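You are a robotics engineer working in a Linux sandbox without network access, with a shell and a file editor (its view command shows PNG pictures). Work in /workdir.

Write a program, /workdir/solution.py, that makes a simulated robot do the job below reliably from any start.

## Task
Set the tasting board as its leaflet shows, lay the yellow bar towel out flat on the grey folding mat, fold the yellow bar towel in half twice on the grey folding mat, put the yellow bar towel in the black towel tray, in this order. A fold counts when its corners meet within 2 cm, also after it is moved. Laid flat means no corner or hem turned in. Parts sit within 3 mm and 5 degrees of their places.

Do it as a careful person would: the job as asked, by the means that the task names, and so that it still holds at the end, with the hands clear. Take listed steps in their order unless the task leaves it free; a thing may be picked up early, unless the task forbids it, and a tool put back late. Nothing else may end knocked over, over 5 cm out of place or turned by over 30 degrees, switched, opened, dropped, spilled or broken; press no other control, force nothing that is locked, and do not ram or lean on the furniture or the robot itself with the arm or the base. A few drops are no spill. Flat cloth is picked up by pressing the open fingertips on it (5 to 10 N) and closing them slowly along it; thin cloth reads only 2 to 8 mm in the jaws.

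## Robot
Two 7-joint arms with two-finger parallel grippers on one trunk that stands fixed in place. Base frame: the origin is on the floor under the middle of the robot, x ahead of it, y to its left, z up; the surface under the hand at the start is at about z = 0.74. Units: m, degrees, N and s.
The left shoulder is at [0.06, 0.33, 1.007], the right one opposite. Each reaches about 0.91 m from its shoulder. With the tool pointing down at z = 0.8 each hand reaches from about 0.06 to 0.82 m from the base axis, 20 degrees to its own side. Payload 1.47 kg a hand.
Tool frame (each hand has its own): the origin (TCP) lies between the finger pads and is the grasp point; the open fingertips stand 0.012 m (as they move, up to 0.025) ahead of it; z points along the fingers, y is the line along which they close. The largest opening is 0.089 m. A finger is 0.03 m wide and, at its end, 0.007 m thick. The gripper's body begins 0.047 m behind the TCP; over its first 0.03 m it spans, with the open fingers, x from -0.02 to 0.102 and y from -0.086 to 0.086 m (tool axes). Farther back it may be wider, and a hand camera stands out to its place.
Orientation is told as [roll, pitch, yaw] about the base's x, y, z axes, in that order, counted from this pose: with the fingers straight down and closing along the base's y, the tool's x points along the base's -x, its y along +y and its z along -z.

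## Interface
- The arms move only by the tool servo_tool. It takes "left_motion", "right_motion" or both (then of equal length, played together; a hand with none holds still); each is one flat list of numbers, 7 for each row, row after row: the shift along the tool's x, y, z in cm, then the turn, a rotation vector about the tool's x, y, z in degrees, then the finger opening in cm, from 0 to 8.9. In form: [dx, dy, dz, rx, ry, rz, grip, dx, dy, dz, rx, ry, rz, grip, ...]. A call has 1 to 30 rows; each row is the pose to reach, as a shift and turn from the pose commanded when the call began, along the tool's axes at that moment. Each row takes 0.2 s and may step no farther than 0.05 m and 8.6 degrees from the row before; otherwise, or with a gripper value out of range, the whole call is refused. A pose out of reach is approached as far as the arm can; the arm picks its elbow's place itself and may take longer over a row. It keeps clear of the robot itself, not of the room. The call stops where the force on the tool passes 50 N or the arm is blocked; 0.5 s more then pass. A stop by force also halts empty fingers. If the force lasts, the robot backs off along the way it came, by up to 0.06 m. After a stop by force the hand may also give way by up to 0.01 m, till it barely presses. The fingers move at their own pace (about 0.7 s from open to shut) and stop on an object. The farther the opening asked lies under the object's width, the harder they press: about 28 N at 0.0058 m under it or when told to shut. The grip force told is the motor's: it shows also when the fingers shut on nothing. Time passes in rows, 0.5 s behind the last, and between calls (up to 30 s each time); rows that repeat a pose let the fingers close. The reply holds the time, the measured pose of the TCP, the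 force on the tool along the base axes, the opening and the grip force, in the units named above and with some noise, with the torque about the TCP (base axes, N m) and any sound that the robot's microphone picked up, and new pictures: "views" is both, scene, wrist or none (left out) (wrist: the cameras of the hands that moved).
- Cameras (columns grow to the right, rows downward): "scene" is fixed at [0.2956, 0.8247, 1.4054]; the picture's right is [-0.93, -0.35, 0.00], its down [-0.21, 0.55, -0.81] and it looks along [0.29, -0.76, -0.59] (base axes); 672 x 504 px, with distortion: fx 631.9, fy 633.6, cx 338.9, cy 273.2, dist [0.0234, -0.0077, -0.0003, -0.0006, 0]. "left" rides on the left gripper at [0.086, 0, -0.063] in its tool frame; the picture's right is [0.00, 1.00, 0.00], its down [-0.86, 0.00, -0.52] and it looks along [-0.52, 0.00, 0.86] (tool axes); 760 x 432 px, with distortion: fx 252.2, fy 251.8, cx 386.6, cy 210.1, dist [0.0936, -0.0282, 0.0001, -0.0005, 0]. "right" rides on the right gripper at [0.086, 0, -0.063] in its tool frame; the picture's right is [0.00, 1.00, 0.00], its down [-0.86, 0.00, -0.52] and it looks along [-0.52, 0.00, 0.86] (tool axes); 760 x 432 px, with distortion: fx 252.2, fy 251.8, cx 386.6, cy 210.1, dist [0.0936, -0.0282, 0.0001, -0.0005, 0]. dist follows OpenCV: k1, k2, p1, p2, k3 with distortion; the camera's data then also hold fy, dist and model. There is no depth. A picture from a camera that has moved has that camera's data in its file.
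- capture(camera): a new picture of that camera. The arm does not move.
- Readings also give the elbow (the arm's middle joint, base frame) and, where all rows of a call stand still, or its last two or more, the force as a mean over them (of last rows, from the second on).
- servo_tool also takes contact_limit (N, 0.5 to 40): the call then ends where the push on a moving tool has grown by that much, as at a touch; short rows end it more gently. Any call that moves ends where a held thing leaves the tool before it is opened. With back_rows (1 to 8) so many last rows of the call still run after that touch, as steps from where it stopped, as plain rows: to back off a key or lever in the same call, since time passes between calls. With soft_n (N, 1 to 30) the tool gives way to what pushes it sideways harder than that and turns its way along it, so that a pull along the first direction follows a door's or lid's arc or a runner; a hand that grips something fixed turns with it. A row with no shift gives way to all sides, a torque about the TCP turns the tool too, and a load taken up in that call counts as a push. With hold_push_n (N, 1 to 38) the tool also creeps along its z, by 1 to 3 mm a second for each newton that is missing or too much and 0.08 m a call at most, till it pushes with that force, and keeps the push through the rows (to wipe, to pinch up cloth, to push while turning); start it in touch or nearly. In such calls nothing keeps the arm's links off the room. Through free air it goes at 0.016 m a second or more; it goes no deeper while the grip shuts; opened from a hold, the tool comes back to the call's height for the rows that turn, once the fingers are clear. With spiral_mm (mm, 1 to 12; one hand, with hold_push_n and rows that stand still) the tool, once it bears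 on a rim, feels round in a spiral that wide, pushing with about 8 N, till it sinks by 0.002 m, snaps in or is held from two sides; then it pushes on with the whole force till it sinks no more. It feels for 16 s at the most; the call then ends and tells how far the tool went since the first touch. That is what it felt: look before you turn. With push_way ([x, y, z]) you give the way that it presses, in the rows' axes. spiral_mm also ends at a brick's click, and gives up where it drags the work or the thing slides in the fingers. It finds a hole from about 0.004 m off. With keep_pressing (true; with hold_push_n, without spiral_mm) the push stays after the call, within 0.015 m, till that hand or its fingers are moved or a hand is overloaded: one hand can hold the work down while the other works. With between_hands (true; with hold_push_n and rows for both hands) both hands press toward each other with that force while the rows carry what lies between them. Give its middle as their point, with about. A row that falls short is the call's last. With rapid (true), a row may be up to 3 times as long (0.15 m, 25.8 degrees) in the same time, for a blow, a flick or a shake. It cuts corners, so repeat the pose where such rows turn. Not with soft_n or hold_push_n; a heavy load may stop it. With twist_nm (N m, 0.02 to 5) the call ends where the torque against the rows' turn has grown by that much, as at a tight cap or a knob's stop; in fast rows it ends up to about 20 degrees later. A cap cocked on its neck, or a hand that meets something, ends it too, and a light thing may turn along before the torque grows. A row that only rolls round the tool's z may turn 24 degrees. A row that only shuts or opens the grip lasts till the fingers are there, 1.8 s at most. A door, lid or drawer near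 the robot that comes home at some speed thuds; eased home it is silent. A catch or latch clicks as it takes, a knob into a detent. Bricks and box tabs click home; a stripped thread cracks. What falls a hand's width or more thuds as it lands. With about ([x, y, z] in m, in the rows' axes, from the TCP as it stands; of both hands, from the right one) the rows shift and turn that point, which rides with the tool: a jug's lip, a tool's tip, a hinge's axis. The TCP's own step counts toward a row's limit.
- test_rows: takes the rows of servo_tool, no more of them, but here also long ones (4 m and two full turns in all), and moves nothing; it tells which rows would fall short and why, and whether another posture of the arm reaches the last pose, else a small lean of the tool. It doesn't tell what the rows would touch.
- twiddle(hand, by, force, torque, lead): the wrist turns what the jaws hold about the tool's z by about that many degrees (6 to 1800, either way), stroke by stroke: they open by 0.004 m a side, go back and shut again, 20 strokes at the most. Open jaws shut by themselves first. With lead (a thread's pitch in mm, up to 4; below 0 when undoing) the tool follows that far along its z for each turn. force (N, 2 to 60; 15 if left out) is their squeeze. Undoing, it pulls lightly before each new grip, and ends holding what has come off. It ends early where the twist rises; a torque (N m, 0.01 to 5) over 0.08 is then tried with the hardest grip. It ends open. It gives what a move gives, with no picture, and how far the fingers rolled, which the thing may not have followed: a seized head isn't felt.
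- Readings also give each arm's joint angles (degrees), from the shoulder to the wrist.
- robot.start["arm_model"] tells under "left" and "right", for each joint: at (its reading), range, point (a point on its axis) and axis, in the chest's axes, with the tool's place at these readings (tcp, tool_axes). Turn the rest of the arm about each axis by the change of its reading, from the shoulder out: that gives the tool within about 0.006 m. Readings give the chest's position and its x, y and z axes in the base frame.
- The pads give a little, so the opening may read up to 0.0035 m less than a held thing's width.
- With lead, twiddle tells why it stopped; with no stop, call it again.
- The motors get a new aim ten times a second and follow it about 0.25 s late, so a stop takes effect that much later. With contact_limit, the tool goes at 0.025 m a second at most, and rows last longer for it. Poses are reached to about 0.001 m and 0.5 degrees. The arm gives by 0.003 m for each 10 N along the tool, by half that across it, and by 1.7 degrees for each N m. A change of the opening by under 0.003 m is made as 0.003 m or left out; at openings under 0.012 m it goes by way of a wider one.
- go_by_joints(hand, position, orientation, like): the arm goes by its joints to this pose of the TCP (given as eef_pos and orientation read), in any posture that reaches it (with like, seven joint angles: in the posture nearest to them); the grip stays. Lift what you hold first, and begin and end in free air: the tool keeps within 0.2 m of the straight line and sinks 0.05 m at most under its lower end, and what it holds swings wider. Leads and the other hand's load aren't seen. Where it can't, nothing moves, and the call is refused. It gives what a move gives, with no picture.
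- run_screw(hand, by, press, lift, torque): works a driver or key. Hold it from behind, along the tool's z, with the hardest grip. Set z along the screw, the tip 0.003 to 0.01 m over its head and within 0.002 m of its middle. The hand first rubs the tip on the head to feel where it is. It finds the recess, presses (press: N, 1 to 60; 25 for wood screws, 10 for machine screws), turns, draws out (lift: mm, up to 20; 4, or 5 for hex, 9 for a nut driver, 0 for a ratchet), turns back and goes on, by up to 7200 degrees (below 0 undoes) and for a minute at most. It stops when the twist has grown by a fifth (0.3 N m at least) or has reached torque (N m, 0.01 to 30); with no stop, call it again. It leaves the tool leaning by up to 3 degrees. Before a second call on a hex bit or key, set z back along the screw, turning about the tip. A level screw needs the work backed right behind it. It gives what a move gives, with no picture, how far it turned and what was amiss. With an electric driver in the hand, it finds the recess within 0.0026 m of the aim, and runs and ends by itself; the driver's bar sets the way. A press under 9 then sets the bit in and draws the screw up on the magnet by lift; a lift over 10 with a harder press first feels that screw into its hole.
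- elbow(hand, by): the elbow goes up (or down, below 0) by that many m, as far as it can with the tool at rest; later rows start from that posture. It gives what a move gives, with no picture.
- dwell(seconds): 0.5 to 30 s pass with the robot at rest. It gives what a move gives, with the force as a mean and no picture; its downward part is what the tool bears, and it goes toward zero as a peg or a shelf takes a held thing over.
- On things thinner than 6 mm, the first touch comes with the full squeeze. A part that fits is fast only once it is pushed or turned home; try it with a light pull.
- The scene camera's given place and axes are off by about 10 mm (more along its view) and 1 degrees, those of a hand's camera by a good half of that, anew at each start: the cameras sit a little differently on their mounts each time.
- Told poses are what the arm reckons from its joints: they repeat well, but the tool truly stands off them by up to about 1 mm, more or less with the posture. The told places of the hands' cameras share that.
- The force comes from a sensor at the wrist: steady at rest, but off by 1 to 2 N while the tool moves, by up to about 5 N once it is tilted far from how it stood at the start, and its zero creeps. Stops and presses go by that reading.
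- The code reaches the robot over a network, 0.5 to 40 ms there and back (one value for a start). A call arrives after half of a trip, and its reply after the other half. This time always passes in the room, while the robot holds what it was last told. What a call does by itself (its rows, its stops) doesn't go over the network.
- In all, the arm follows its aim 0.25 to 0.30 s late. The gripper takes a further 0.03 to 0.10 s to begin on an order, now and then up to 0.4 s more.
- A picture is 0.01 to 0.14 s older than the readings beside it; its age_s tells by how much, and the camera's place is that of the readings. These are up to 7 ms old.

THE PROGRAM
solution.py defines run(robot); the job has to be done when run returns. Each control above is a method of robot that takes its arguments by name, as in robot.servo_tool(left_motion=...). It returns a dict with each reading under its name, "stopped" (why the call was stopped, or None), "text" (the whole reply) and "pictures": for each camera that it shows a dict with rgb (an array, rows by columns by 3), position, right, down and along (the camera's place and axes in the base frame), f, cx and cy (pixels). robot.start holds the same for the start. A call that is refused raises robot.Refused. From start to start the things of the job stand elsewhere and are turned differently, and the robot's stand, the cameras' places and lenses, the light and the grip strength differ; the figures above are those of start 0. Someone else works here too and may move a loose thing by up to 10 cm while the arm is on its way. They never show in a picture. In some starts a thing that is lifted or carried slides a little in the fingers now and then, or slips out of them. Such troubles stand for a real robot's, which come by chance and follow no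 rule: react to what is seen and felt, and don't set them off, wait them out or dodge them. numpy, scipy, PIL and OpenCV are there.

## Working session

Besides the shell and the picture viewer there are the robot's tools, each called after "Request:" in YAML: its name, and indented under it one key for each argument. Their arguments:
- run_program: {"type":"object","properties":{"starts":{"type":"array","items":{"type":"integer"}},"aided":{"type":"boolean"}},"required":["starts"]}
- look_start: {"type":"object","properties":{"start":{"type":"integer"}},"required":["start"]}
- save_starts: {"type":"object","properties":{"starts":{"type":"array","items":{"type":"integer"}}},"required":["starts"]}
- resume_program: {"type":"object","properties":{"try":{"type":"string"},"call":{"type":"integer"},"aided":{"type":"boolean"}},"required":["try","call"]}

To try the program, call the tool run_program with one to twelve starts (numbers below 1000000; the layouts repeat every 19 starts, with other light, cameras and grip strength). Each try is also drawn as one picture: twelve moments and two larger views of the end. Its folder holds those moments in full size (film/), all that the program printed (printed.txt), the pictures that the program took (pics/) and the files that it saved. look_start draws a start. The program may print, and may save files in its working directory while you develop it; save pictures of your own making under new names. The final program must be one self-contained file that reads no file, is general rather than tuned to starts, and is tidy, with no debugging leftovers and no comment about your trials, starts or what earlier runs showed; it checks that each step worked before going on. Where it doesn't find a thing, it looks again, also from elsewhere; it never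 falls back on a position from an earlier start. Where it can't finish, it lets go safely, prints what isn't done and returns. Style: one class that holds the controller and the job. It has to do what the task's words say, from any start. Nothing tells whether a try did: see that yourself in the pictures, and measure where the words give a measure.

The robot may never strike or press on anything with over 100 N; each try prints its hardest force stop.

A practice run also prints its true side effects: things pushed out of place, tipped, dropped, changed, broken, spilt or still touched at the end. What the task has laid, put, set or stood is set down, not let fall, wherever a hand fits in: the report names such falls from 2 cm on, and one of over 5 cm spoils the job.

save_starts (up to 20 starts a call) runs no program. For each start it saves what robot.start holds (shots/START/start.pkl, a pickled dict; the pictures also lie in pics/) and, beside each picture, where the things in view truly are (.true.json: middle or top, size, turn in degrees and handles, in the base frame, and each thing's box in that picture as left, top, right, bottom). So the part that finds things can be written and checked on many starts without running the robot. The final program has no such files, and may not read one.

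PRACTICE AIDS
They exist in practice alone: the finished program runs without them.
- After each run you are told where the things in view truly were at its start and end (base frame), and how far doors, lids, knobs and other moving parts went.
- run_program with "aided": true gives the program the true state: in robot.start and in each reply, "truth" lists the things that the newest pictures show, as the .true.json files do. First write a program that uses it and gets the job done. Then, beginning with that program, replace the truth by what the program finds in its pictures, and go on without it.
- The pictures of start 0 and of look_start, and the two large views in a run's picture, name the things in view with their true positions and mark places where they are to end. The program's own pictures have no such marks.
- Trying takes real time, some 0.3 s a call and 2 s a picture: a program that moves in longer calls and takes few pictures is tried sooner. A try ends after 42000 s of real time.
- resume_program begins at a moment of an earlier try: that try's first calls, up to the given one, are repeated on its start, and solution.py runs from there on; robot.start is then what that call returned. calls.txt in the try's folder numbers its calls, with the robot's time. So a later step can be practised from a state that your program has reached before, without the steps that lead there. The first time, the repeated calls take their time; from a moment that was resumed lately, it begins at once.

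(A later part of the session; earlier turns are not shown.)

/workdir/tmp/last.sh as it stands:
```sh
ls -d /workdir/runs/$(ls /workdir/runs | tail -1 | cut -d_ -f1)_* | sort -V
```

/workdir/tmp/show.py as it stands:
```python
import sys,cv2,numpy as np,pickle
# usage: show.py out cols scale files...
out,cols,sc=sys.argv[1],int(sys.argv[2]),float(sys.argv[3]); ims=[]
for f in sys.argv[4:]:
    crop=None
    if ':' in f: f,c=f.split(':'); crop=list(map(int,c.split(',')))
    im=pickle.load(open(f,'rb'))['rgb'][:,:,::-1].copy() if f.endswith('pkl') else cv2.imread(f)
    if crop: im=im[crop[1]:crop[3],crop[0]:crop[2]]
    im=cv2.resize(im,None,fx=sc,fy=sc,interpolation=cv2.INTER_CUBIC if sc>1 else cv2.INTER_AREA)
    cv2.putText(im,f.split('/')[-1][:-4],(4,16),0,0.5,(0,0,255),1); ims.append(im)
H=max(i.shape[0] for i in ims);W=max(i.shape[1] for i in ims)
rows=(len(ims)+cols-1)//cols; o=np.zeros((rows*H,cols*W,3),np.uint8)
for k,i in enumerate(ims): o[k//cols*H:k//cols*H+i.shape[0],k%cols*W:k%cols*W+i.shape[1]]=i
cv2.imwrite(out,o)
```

```bash
cd /workdir; RS=$(tmp/last.sh); for R in $RS; do echo $R; grep -E 'TOWEL [a-zA-Z]|!!' $R/log.txt; done;  python3 tmp/show.py tmp/a.png 4 0.6 $(for R in $RS; do ls $R/cap_00[2345]*; done)
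```

```text
/workdir/runs/008_start7
TOWEL B [[0.455, 0.017, 0.741], [0.512, -0.067, 0.823], [0.591, -0.122, 0.753], [0.44, -0.035, 0.806]] top 0.856 open 0.24 sides [0.13  0.119 0.182 0.085] diag [0.195 0.081] {}
   !! ['left hand out of reach, approached as far as the arm can: row 2 (row 2: the arm would meet the other arm; short by 0.012 m and 1.0 degrees)']
   !! ['left hand out of reach, approached as far as the arm can: row 2 (row 2: the arm would meet the other arm; short by 0.007 m and 0.0 degrees)']
   !! ['left hand out of reach, approached as far as the arm can: row 2 (row 2: the arm would meet the other arm; short by 0.01 m and 0.0 degrees)']
TOWEL A [[0.447, 0.007, 0.741], [0.508, -0.077, 0.818], [0.594, -0.124, 0.751], [0.434, -0.048, 0.803]] top 0.849 open 0.24 sides [0.129 0.119 0.185 0.084] diag [0.197 0.081] {}
   !! ['left hand out of reach, approached as far as the arm can: row 4 (row 4: joint 7 at its end (1 is at the shoulder); short by 0.017 m and 1.0 degrees)']
   !! ['left hand out of reach, approached as far as the arm can: row 3 (row 3: joint 7 at its end (1 is at the shoulder); short by 0.024 m and 4.0 degrees)']
TOWEL hang [[0.499, -0.11, 0.798], [0.557, -0.135, 0.913], [0.598, -0.149, 0.818], [0.488, -0.124, 0.879]] top 0.948 open 0.14 sides [0.131 0.104 0.128 0.083] diag [0.108 0.078] {}
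   !! ['left hand out of reach, approached as far as the arm can: row 2 (row 2: joint 7 at its end (1 is at the shoulder); short by 0.016 m and 3.0 degrees)']
TOWEL laid [[0.505, -0.126, 0.812], [0.559, -0.148, 0.93], [0.603, -0.161, 0.837], [0.491, -0.141, 0.892]] top 0.967 open 0.13 sides [0.132 0.104 0.126 0.083] diag [0.107 0.078] {}
TOWEL flat [[0.499, -0.137, 0.741], [0.545, -0.137, 0.763], [0.63, -0.171, 0.746], [0.439, -0.144, 0.746]] top 0.794 open 0.26 sides [0.051 0.093 0.193 0.061] diag [0.135 0.108] {}
/workdir/runs/008_start12
TOWEL B [[0.532, 0.13, 0.741], [0.514, -0.05, 0.818], [0.581, -0.16, 0.786], [0.473, 0.002, 0.785]] top 0.848 open 0.35 sides [0.197 0.133 0.195 0.148] diag [0.298 0.074] {}
TOWEL A [[0.515, 0.11, 0.773], [0.516, -0.049, 0.82], [0.567, -0.155, 0.76], [0.484, 0.011, 0.79]] top 0.848 open 0.31 sides [0.166 0.132 0.188 0.105] diag [0.27  0.074] {}
TOWEL hang [[0.724, -0.068, 1.148], [0.711, -0.223, 1.145], [0.745, -0.24, 0.812], [0.778, -0.062, 0.856]] top 1.166 open 0.11 sides [0.156 0.335 0.186 0.297] diag [0.378 0.338] {}
TOWEL laid [[0.248, -0.071, 0.743], [0.235, -0.228, 0.752], [0.571, -0.23, 0.752], [0.477, -0.049, 0.75]] top 0.775 open 0.72 sides [0.158 0.336 0.204 0.23 ] diag [0.36  0.301] {}
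TOWEL flat [[0.254, -0.068, 0.754], [0.234, -0.211, 0.754], [0.575, -0.233, 0.749], [0.473, -0.047, 0.748]] top 0.772 open 0.74 sides [0.144 0.342 0.212 0.22 ] diag [0.361 0.29 ] {}
/workdir/runs/008_start26
TOWEL D [[0.56, -0.049, 0.882], [0.644, -0.154, 0.832], [0.59, -0.192, 0.744], [0.59, -0.115, 0.889]] top 0.915 open 0.15 sides [0.143 0.11  0.164 0.073] diag [0.201 0.088] {}
   !! ['left hand out of reach, approached as far as the arm can: row 14 (row 14: the arm would meet the other arm; short by 0.021 m and 2.0 degrees)']
   !! ['left hand out of reach, approached as far as the arm can: row 1 (row 1: the arm would meet the other arm; short by 0.008 m and 1.0 degrees)']
   !! ['left hand out of reach, approached as far as the arm can: row 1 (row 1: the arm would meet the other arm; short by 0.003 m and 0.0 degrees)']
   !! ["left hand out of reach, approached as far as the arm can: row 1 (row 1: the arm would meet the robot's body; short by 0.0 m and 0.0 degrees)"]
TOWEL A [[0.569, -0.052, 0.895], [0.647, -0.161, 0.834], [0.591, -0.193, 0.743], [0.596, -0.119, 0.898]] top 0.927 open 0.15 sides [0.147 0.112 0.172 0.072] diag [0.208 0.092] {}
TOWEL hang [[0.124, -0.305, 1.002], [0.177, -0.297, 0.862], [0.162, -0.363, 0.771], [0.129, -0.322, 1.014]] top 1.036 open 0.11 sides [0.15  0.113 0.249 0.021] diag [0.241 0.161] {}
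   !! ['right hand out of reach, approached as far as the arm can: row 15 (row 15: joint 7 at its end (1 is at the shoulder); short by 0.005 m and 0.0 degrees)']
TOWEL laid [[0.37, -0.297, 0.761], [0.361, -0.387, 0.741], [0.236, -0.352, 0.742], [0.421, -0.317, 0.785]] top 0.804 open 0.31 sides [0.093 0.13  0.193 0.06 ] diag [0.146 0.102] {}
TOWEL flat [[0.385, -0.369, 0.75], [0.364, -0.387, 0.741], [0.237, -0.356, 0.742], [0.479, -0.33, 0.77]] top 0.783 open 0.33 sides [0.029 0.131 0.245 0.104] diag [0.149 0.132] {}
/workdir/runs/008_start31
TOWEL D [[0.631, -0.048, 0.857], [0.653, -0.169, 0.84], [0.574, -0.2, 0.753], [0.608, -0.104, 0.89]] top 0.915 open 0.18 sides [0.124 0.122 0.171 0.069] diag [0.193 0.094] {}
   !! ['left hand out of reach, approached as far as the arm can: row 15 (row 15: the arm would meet the other arm; short by 0.037 m and 3.0 degrees)']
   !! ['left hand out of reach, approached as far as the arm can: row 1 (row 1: the arm would meet the other arm; short by 0.009 m and 1.0 degrees)']
   !! ['left hand out of reach, approached as far as the arm can: row 1 (row 1: the arm would meet the other arm; short by 0.004 m and 0.0 degrees)']
   !! ["left hand out of reach, approached as far as the arm can: row 1 (row 1: the arm would meet the robot's body; short by 0.0 m and 0.0 degrees)"]
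TOWEL A [[0.64, -0.049, 0.885], [0.659, -0.179, 0.851], [0.571, -0.207, 0.753], [0.618, -0.109, 0.911]] top 0.935 open 0.18 sides [0.136 0.135 0.192 0.069] diag [0.217 0.101] {}
TOWEL hang [[0.099, -0.282, 0.974], [0.208, -0.274, 0.938], [0.211, -0.363, 0.819], [0.134, -0.32, 1.009]] top 1.032 open 0.12 sides [0.115 0.149 0.209 0.062] diag [0.208 0.112] {}
   !! ['right hand out of reach, approached as far as the arm can: row 15 (row 15: joint 7 at its end (1 is at the shoulder); short by 0.004 m and 0.0 degrees)']
TOWEL laid [[0.363, -0.325, 0.76], [0.45, -0.259, 0.741], [0.318, -0.331, 0.741], [0.428, -0.323, 0.781]] top 0.8 open 0.2 sides [0.111 0.15  0.117 0.068] diag [0.049 0.079] {}
TOWEL flat [[0.362, -0.324, 0.76], [0.449, -0.258, 0.741], [0.318, -0.331, 0.741], [0.429, -0.312, 0.786]] top 0.791 open 0.2 sides [0.111 0.15  0.121 0.073] diag [0.048 0.073] {}
```

View /workdir/tmp/a.png

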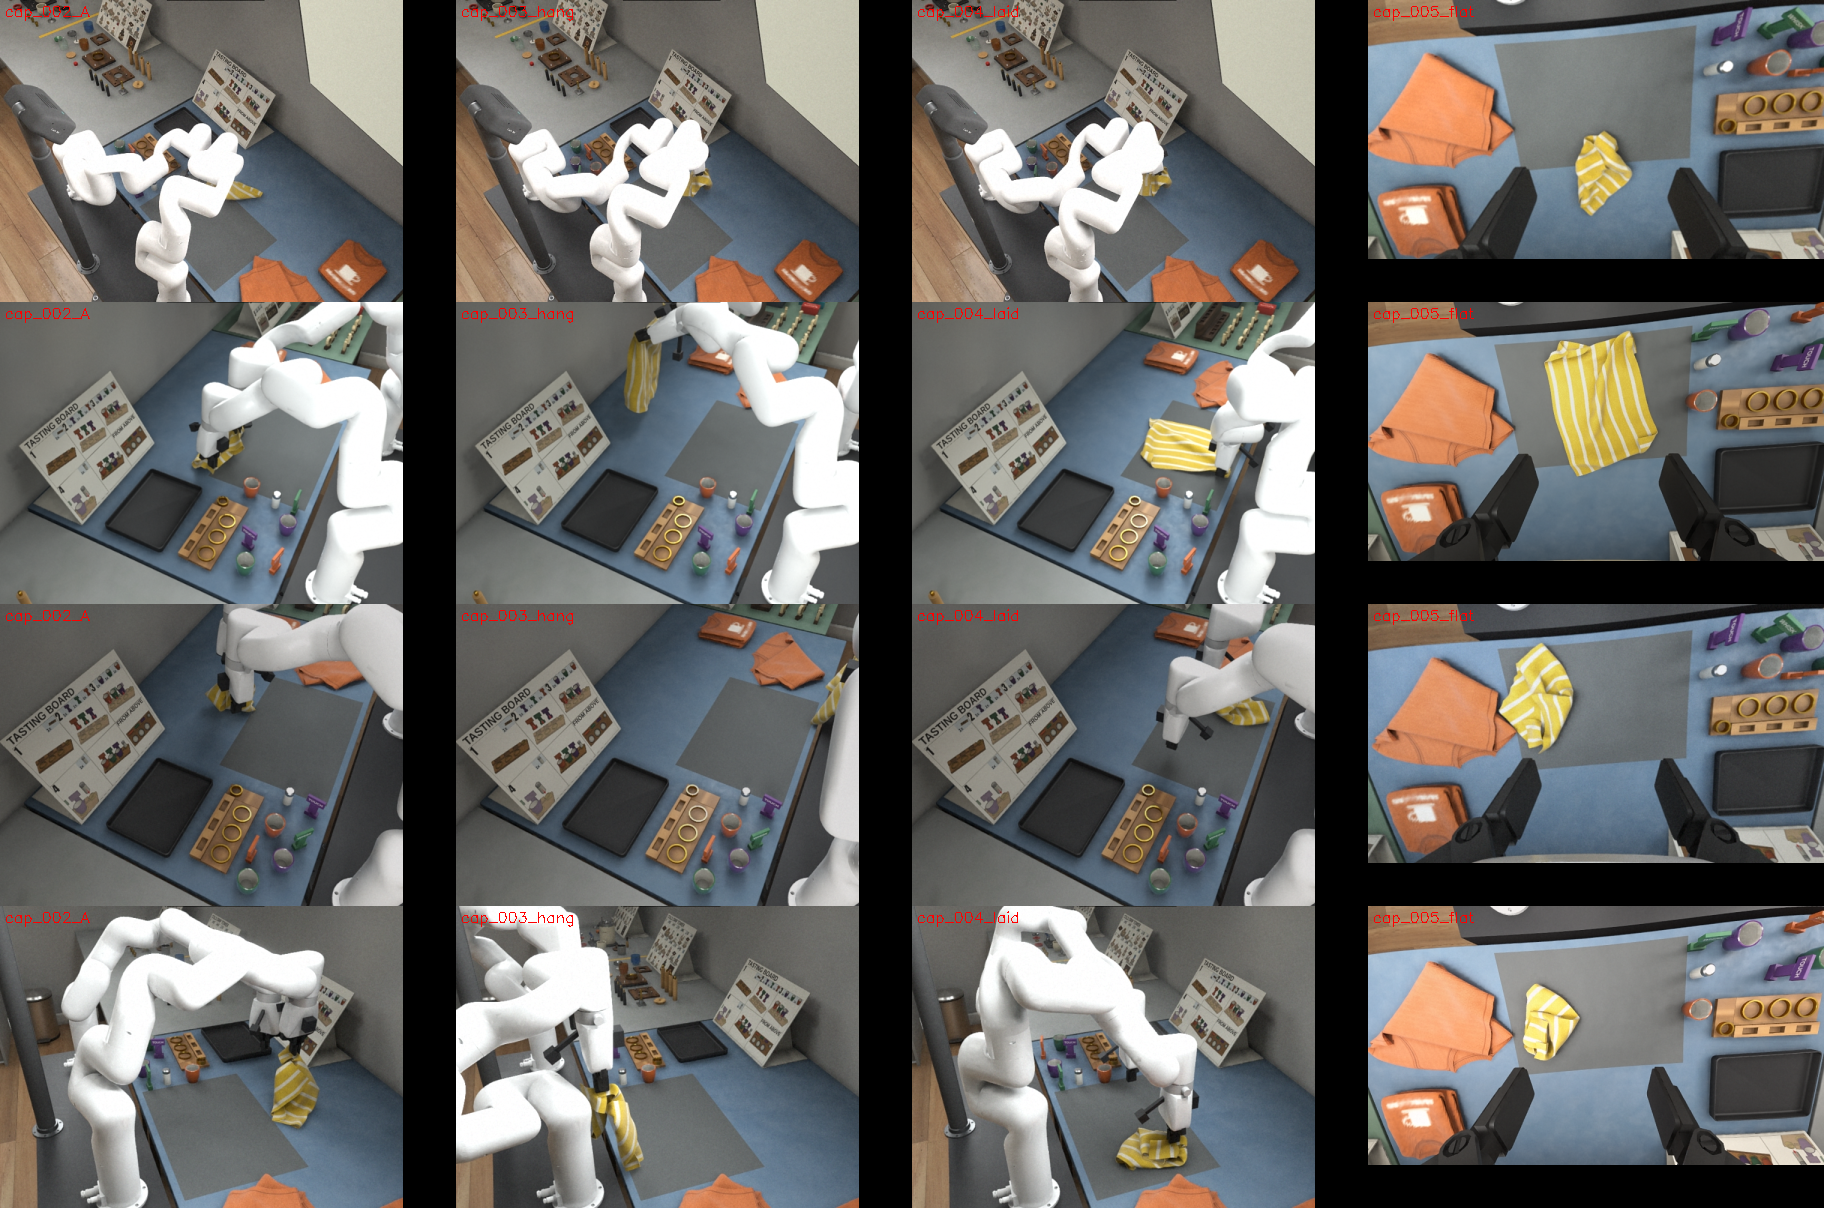

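```bash
cd /workdir; ls; ls dev tmp runs; cat dev/base.py; cat dev/vis.py; cat tmp/show.py; cat tmp/last.sh
```

```text
dev
pics
runs
shots
solution.py
start0
tmp
dev:
__pycache__
base.py
vis.py

runs:
002_start0
003_start0
004_start0
004_start19
004_start38
004_start57
005_start0
006_start100
006_start24
006_start43
006_start5
006_start62
006_start81
007_start4
007_start5
008_start12
008_start26
008_start31
008_start7

tmp:
a.png
last.sh
leaf.py
m0.png
m1.png
m2.png
mont.py
show.py
t1.py
tab.py
import numpy as np, pickle, time, os
from scipy.spatial.transform import Rotation as Rot
R0=np.diag([-1.,1.,-1.])
V=lambda *a: np.array(a,float)
def unit(deg): return V(np.cos(np.radians(deg)),np.sin(np.radians(deg)))
def head(v): return np.degrees(np.arctan2(v[1],v[0]))
def ori(roll=0,pitch=0,yaw=0): return Rot.from_euler('xyz',[roll,pitch,yaw],degrees=True).as_matrix()@R0
def tool(yaw,lean=0,toward=None):
    u=unit(yaw if toward is None else toward)
    return Rot.from_rotvec(np.radians(lean)*V(u[1],-u[0],0)).as_matrix()@ori(0,0,yaw)
SH={'left':V(.06,.33,1.007),'right':V(.06,-.33,1.007)}
def log(*a):
    with open('log.txt','a') as f: print(*a,file=f)
np.set_printoptions(precision=3,suppress=True,linewidth=200)
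class B:
    def __init__(s,robot):
        s.r=robot; s.last=robot.start; s.grip={}; s.n=0
        for h in SH: s.grip[h]=8.9 if s.last[h+'_width']>0.085 else (0 if s.last[h+'_grasp_force']>5 else s.last[h+'_width']*100)
    def pos(s,h): return np.array(s.last[h+'_eef_pos'])
    def rot(s,h): return ori(*s.last[h+'_orientation'])
    def play(s,paths,**kw):
        n=max(len(p) for p in paths.values())
        paths={h:p+[p[-1]]*(n-len(p)) for h,p in paths.items()}
        ref={h:(s.pos(h),s.rot(h)) for h in paths}
        for i in range(0,n,30):
            a={}
            for h,pa in paths.items():
                p,R=ref[h]
                a[h+'_motion']=[float(x) for q,Q,g in pa[i:i+30] for x in [*(R.T@(q-p)*100),*np.degrees(Rot.from_matrix(R.T@Q).as_rotvec()),g]]
                ref[h]=pa[min(i+30,n)-1][:2]; s.grip[h]=pa[min(i+30,n)-1][2]
            s.last=s.r.servo_tool(**a,**kw)
            ex=[l for l in s.last['text'].split('\n') if ':' not in l or len(l)>110]
            if ex and 'as much as was asked' not in ex[0]: log('   !!',ex)
            if s.last['stopped'] or any('reach' in l for l in ex): break
        for h in paths:
            log('  ',h,'t',s.last['time_s'],s.last[h+'_eef_pos'],s.last[h+'_orientation'],'err %.4f'%np.linalg.norm(s.pos(h)-paths[h][-1][0]),'F',s.last[h+'_force'],'w',s.last[h+'_width'],s.last[h+'_grasp_force'])
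        return s.last
    def move(s,way,step=0.04,hold=0,ease=True,**kw):
        "way: hand -> list of (p,R); equal lengths"
        K={}
        for h,w in way.items():
            k=[(s.pos(h),s.rot(h))]
            for p,R in w: k.append((k[-1][0] if p is None else V(*p),k[-1][1] if R is None else R))
            K[h]=k
        m=len(k)-1
        cost=np.array([max(max(np.linalg.norm(k[i+1][0]-k[i][0])/step,np.degrees(Rot.from_matrix(k[i][1].T@k[i+1][1]).magnitude())/8) for k in K.values())+1e-6 for i in range(m)])
        cum=np.r_[0,np.cumsum(cost)]
        n=int(np.ceil(cum[-1])); sp=np.ones(n)
        if ease and n>1: sp=np.r_[.25,.6,np.ones(max(n-2,0)),.75,.45,.15]
        u=np.cumsum(sp)/sp.sum()*cum[-1]
        paths={}
        for h,k in K.items():
            pa=[]
            for x in u:
                i=min(np.searchsorted(cum,x,'right')-1,m-1); f=(x-cum[i])/cost[i]
                pa.append((k[i][0]+(k[i+1][0]-k[i][0])*f,k[i][1]@Rot.from_rotvec(Rot.from_matrix(k[i][1].T@k[i+1][1]).as_rotvec()*f).as_matrix(),s.grip[h]))
            paths[h]=pa+[pa[-1]]*hold
        return s.play(paths,**kw)
    def go(s,h,p=None,R=None,g=None,**kw):
        if g is not None: s.grip[h]=g
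        return s.move({h:[(p,R)]},**kw)
    def cap(s,c,name=None):
        r=s.r.capture(camera=c); d=dict(r['pictures'][c]); d['truth']=r.get('truth'); d['state']={k:v for k,v in s.last.items() if k not in('pictures','truth')}
        pickle.dump(d,open('cap_%03d_%s.pkl'%(s.n,name or c),'wb')); s.n+=1
        return r
    def tw(s,c='scene',name=None):
        r=s.cap(c,name); T={t['name']:t for t in r.get('truth',[])}; t=T.get('yellow bar towel')
        if not t: return None
        C=np.array(t['own_corners'])
        log('TOWEL',name or '',t['own_corners'],'top',t['top_z'],'open',t['lies_open'],'sides',np.linalg.norm(C-np.roll(C,-1,0),axis=1),'diag',np.linalg.norm(C[:2]-C[2:],axis=1),{k:v for k,v in t.items() if k not in('name','own_corners','top_z','lies_open','corners','box','centre')})
        return C
    def pinch(s,h,xy,R,w=4.5,f=5,n=7):
        tip=V(xy[0],xy[1],0.742); low=0.025*R[:,2]; low[2]-=0.015*abs(R[2,0])
        p=tip-low
        s.go(h,p+[0,0,.06],R,w)
        s.go(h,p+[0,0,.008],R)
        s.go(h,p-[0,0,.015],R,step=0.004,contact_limit=2.0,ease=False)
        p,Q=s.pos(h),s.rot(h)
        rows=[(p,Q,w)]*2+[(p,Q,w*(1-i/n)) for i in range(1,n+1)]+[(p,Q,0)]*2
        return s.play({h:rows},hold_push_n=f)
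    def release(s,hs,w=4.0,up=0.08):
        for h in hs: s.grip[h]=w
        s.move({h:[(None,None)] for h in hs},hold=3)
        s.move({h:[(s.pos(h)+[0,0,up],None)] for h in hs},step=0.025)
def yawfor(h,xy,axis,off=10):
    "yaw that closes along axis, in the half turn that starts off degrees from the arm's plane"
    az=head(V(*xy[:2])-SH[h][:2]); sg=1 if h=='left' else -1
    return az+sg*(off+(sg*(axis+90-az)-off)%180)
import numpy as np, cv2, pickle
def load(f): return pickle.load(open(f,'rb'))
def proj(c,P):
    P=np.asarray(P,float); d=P-np.array(c['position'])
    x=d@np.array(c['right']); y=d@np.array(c['down']); z=d@np.array(c['along'])
    z=np.maximum(z,1e-4); x=x/z; y=y/z; k1,k2,p1,p2,k3=c['dist']; r2=np.minimum(x*x+y*y,3.2); k=1+k1*r2+k2*r2*r2
    return np.stack([c['f']*(x*k+2*p1*x*y+p2*(r2+2*x*x))+c['cx'],c['fy']*(y*k+p1*(r2+2*y*y)+2*p2*x*y)+c['cy']],-1)
def top(c,x0,x1,y0,y1,z,res=0.001):
    xs=np.arange(x1,x0,-res); ys=np.arange(y1,y0,-res)
    X,Y=np.meshgrid(xs,ys,indexing='ij'); uv=proj(c,np.stack([X,Y,np.full_like(X,z)],-1)).astype(np.float32)
    return cv2.remap(c['rgb'],uv[...,0],uv[...,1],cv2.INTER_CUBIC)
def grid(im,x0,x1,y0,y1,res,st=0.05):
    im=im.copy()
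    for x in np.arange(np.ceil(x0/st)*st,x1,st):
        r=int(round((x1-x)/res)); cv2.line(im,(0,r),(12,r),(255,0,0),1); cv2.putText(im,'%.2f'%x,(14,r+4),0,0.4,(255,0,0),1)
        for y in np.arange(np.ceil(y0/st)*st,y1,st): cv2.drawMarker(im,(int(round((y1-y)/res)),r),(255,0,0),0,5)
    for y in np.arange(np.ceil(y0/st)*st,y1,st):
        q=int(round((y1-y)/res)); cv2.putText(im,'%.2f'%y,(q-16,12),0,0.4,(255,0,0),1)
    return im
import sys,cv2,numpy as np,pickle
# usage: show.py out cols scale files...
out,cols,sc=sys.argv[1],int(sys.argv[2]),float(sys.argv[3]); ims=[]
for f in sys.argv[4:]:
    crop=None
    if ':' in f: f,c=f.split(':'); crop=list(map(int,c.split(',')))
    im=pickle.load(open(f,'rb'))['rgb'][:,:,::-1].copy() if f.endswith('pkl') else cv2.imread(f)
    if crop: im=im[crop[1]:crop[3],crop[0]:crop[2]]
    im=cv2.resize(im,None,fx=sc,fy=sc,interpolation=cv2.INTER_CUBIC if sc>1 else cv2.INTER_AREA)
    cv2.putText(im,f.split('/')[-1][:-4],(4,16),0,0.5,(0,0,255),1); ims.append(im)
H=max(i.shape[0] for i in ims);W=max(i.shape[1] for i in ims)
rows=(len(ims)+cols-1)//cols; o=np.zeros((rows*H,cols*W,3),np.uint8)
for k,i in enumerate(ims): o[k//cols*H:k//cols*H+i.shape[0],k%cols*W:k%cols*W+i.shape[1]]=i
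cv2.imwrite(out,o)
ls -d /workdir/runs/$(ls /workdir/runs | tail -1 | cut -d_ -f1)_* | sort -V
```

```bash
cd /workdir; cat solution.py; cat shots/0/pics/*scene*.true.json | head -150
```

```text
import sys; sys.path.insert(0,'/workdir/dev')
from base import *
def lay(b,yl,yr,c,u,s,hang,lean=0):
    "c: final middle of the edge, u: drag direction (deg)"
    U=unit(u); N=V(0,1); way={}
    for h,sg,y in(('left',1,yl),('right',-1,yr)):
        P=lambda back,z: [*(c-U*back+N*sg*s),z]
        top=0.766+hang
        way[h]=[(P(hang+.09,top+.02),tool(y,lean,0)),(P(hang-.05,top-.04),tool(y,lean*.8,0)),(P(.03,.785),tool(y)),(P(0,.772),tool(y))]
    b.move({h:w[:1] for h,w in way.items()},step=0.025,hold=5); b.tw(name='hang')
    b.move({h:w[1:] for h,w in way.items()},step=0.03); b.tw(name='laid')
    b.move({'left':[(b.pos('left')-[0,.004,0],None)],'right':[(b.pos('right')+[0,.004,0],None)]})
    b.release(SH,4.5)
def run(robot):
    k=int(os.getcwd().split('start')[-1])//19
    b=B(robot)
    T={t['name']:t for t in robot.start['truth']}; mx,my,_=T['grey folding mat']['top']
    b.go('left',[0.40,0.40,1.0])
    C=b.tw()[:,:2]; rot=head(C[1]-C[0])+65.5
    if k%2==0:
        pB=C[1]+unit(-176+rot)*0.027+unit(-103+rot)*0.014
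        yB=yawfor('right',pB,-176+rot)
        b.pinch('right',pB,tool(yB),w=4.5,f=5)
        b.move({'right':[(b.pos('right')+[-0.01,-0.01,0.04],None),([*(C[0]+0.21*unit(-105+rot)),0.86],tool(yB+45))]},step=0.025)
        A0=C[0]; C=b.tw(name='B')[:,:2]
        a=head(b.pos('right')[:2]-C[0])*.5+(-121+rot)*.5
        pA=C[0]+unit(a)*0.027+unit(a+90)*0.012
        yA=yawfor('left',pA,a)
        b.pinch('left',pA,tool(yA),w=4.5,f=5)
        b.move({'left':[(b.pos('left')+[-0.01,0,0.06],None)]},step=0.025); b.tw(name='A')
        s=0.104
        b.move({'left':[([mx+.2,my+s+.03,1.0],tool(0,15,0))],'right':[([mx+.2,my-s+.03,1.0],tool(0,15,0))]},step=0.03)
        lay(b,0,0,V(mx-.14,my),180,s,0.37,60)
    else:
        pD=C[3]+unit(-8+rot)*0.027+unit(-102+rot)*0.016
        yD=yawfor('right',pD,-8+rot)
        b.pinch('right',pD,tool(yD),w=4.5,f=5)
        b.move({'right':[(b.pos('right')+[0,0,0.05],None),([*(C[3]+V(0.04,-0.18)),0.93],tool(yD+20))]},step=0.025)
        C=b.tw(name='D')[:,:2]
        a=-35+rot
        pA=C[0]+unit(a)*0.027+unit(a-90)*0.012
        yA=yawfor('left',pA,a)
        b.pinch('left',pA,tool(yA),w=4.5,f=5)
        b.move({'left':[(b.pos('left')+[-0.01,0,0.06],None)]},step=0.025); b.tw(name='A')
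        s=0.16
        b.move({'left':[([mx+.12,my+s+.03,1.04],tool(0))],'right':[([mx+.12,my-s+.03,1.04],tool(0))]},step=0.03)
        lay(b,0,0,V(mx+.125,my),0,s,0.26,0)
    b.move({'left':[([0.35,0.3,1.0],tool(0))],'right':[([mx+.03,my,1.08],tool(-5,-20))]}); b.go('right',g=8.9,hold=3)
    b.tw('right','flat')
{"time_s": 0.0, "things": [{"name": "tasting board", "centre": [0.52, 0.165, 0.752], "size": [0.255, 0.105, 0.024], "yaw": -94.0, "tilt": 0, "foot_top_z": [0.74, 0.764], "box": [293, 289, 427, 424]}, {"name": "orange tasting cup", "centre": [0.397, 0.114, 0.766], "size": [0.052, 0.051, 0.052], "yaw": 87.0, "tilt": 0, "foot_top_z": [0.74, 0.792], "box": [438, 313, 476, 359]}, {"name": "orange name sign", "centre": [0.336, 0.132, 0.78], "size": [0.05, 0.016, 0.08], "yaw": -95.0, "tilt": 0, "foot_top_z": [0.74, 0.82], "box": [484, 316, 508, 378]}, {"name": "green tasting cup", "centre": [0.402, 0.278, 0.766], "size": [0.052, 0.051, 0.052], "yaw": 32.0, "tilt": 0, "foot_top_z": [0.74, 0.792], "box": [403, 389, 446, 443]}, {"name": "green name sign", "centre": [0.297, 0.345, 0.78], "size": [0.05, 0.016, 0.08], "yaw": 101.0, "tilt": 0, "foot_top_z": [0.74, 0.82], "box": [488, 437, 510, 513]}, {"name": "purple tasting cup", "centre": [0.405, 0.195, 0.766], "size": [0.052, 0.051, 0.052], "yaw": 90.0, "tilt": 0, "foot_top_z": [0.74, 0.792], "box": [418, 346, 458, 397]}, {"name": "purple name sign", "centre": [0.54, 0.342, 0.78], "size": [0.05, 0.016, 0.08], "yaw": 102.0, "tilt": 0, "foot_top_z": [0.74, 0.82], "box": [296, 381, 315, 450]}, {"name": "cocoa shaker", "centre": [0.329, 0.018, 0.769], "size": [0.026, 0.026, 0.058], "yaw": 163.0, "tilt": 0, "foot_top_z": [0.74, 0.798], "box": [502, 289, 524, 327]}, {"name": "yellow bar towel", "centre": [0.714, -0.174, 0.745],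 "corners": [[0.627, -0.159, 0.748], [0.74, -0.352, 0.744], [0.847, -0.102, 0.749], [0.669, 0.013, 0.741]], "top_z": 0.765, "own_corners": [[0.669, 0.013, 0.741], [0.736, -0.127, 0.743], [0.731, -0.258, 0.744], [0.666, -0.054, 0.742]], "lies_open": 0.44, "box": [252, 172, 368, 276]}, {"name": "grey folding mat", "top": [0.47, -0.25, 0.74], "size": [0.49, 0.34], "yaw": 90.0}, {"name": "black towel tray inside", "top": [0.72, 0.205, 0.744], "size": [0.26, 0.19], "yaw": 90.0}, {"name": "black towel tray", "centre": [0.72, 0.205, 0.752], "size": [0.27, 0.2, 0.025], "yaw": -90.0, "tilt": 0, "foot_top_z": [0.74, 0.765], "box": [126, 267, 324, 418]}]}
```

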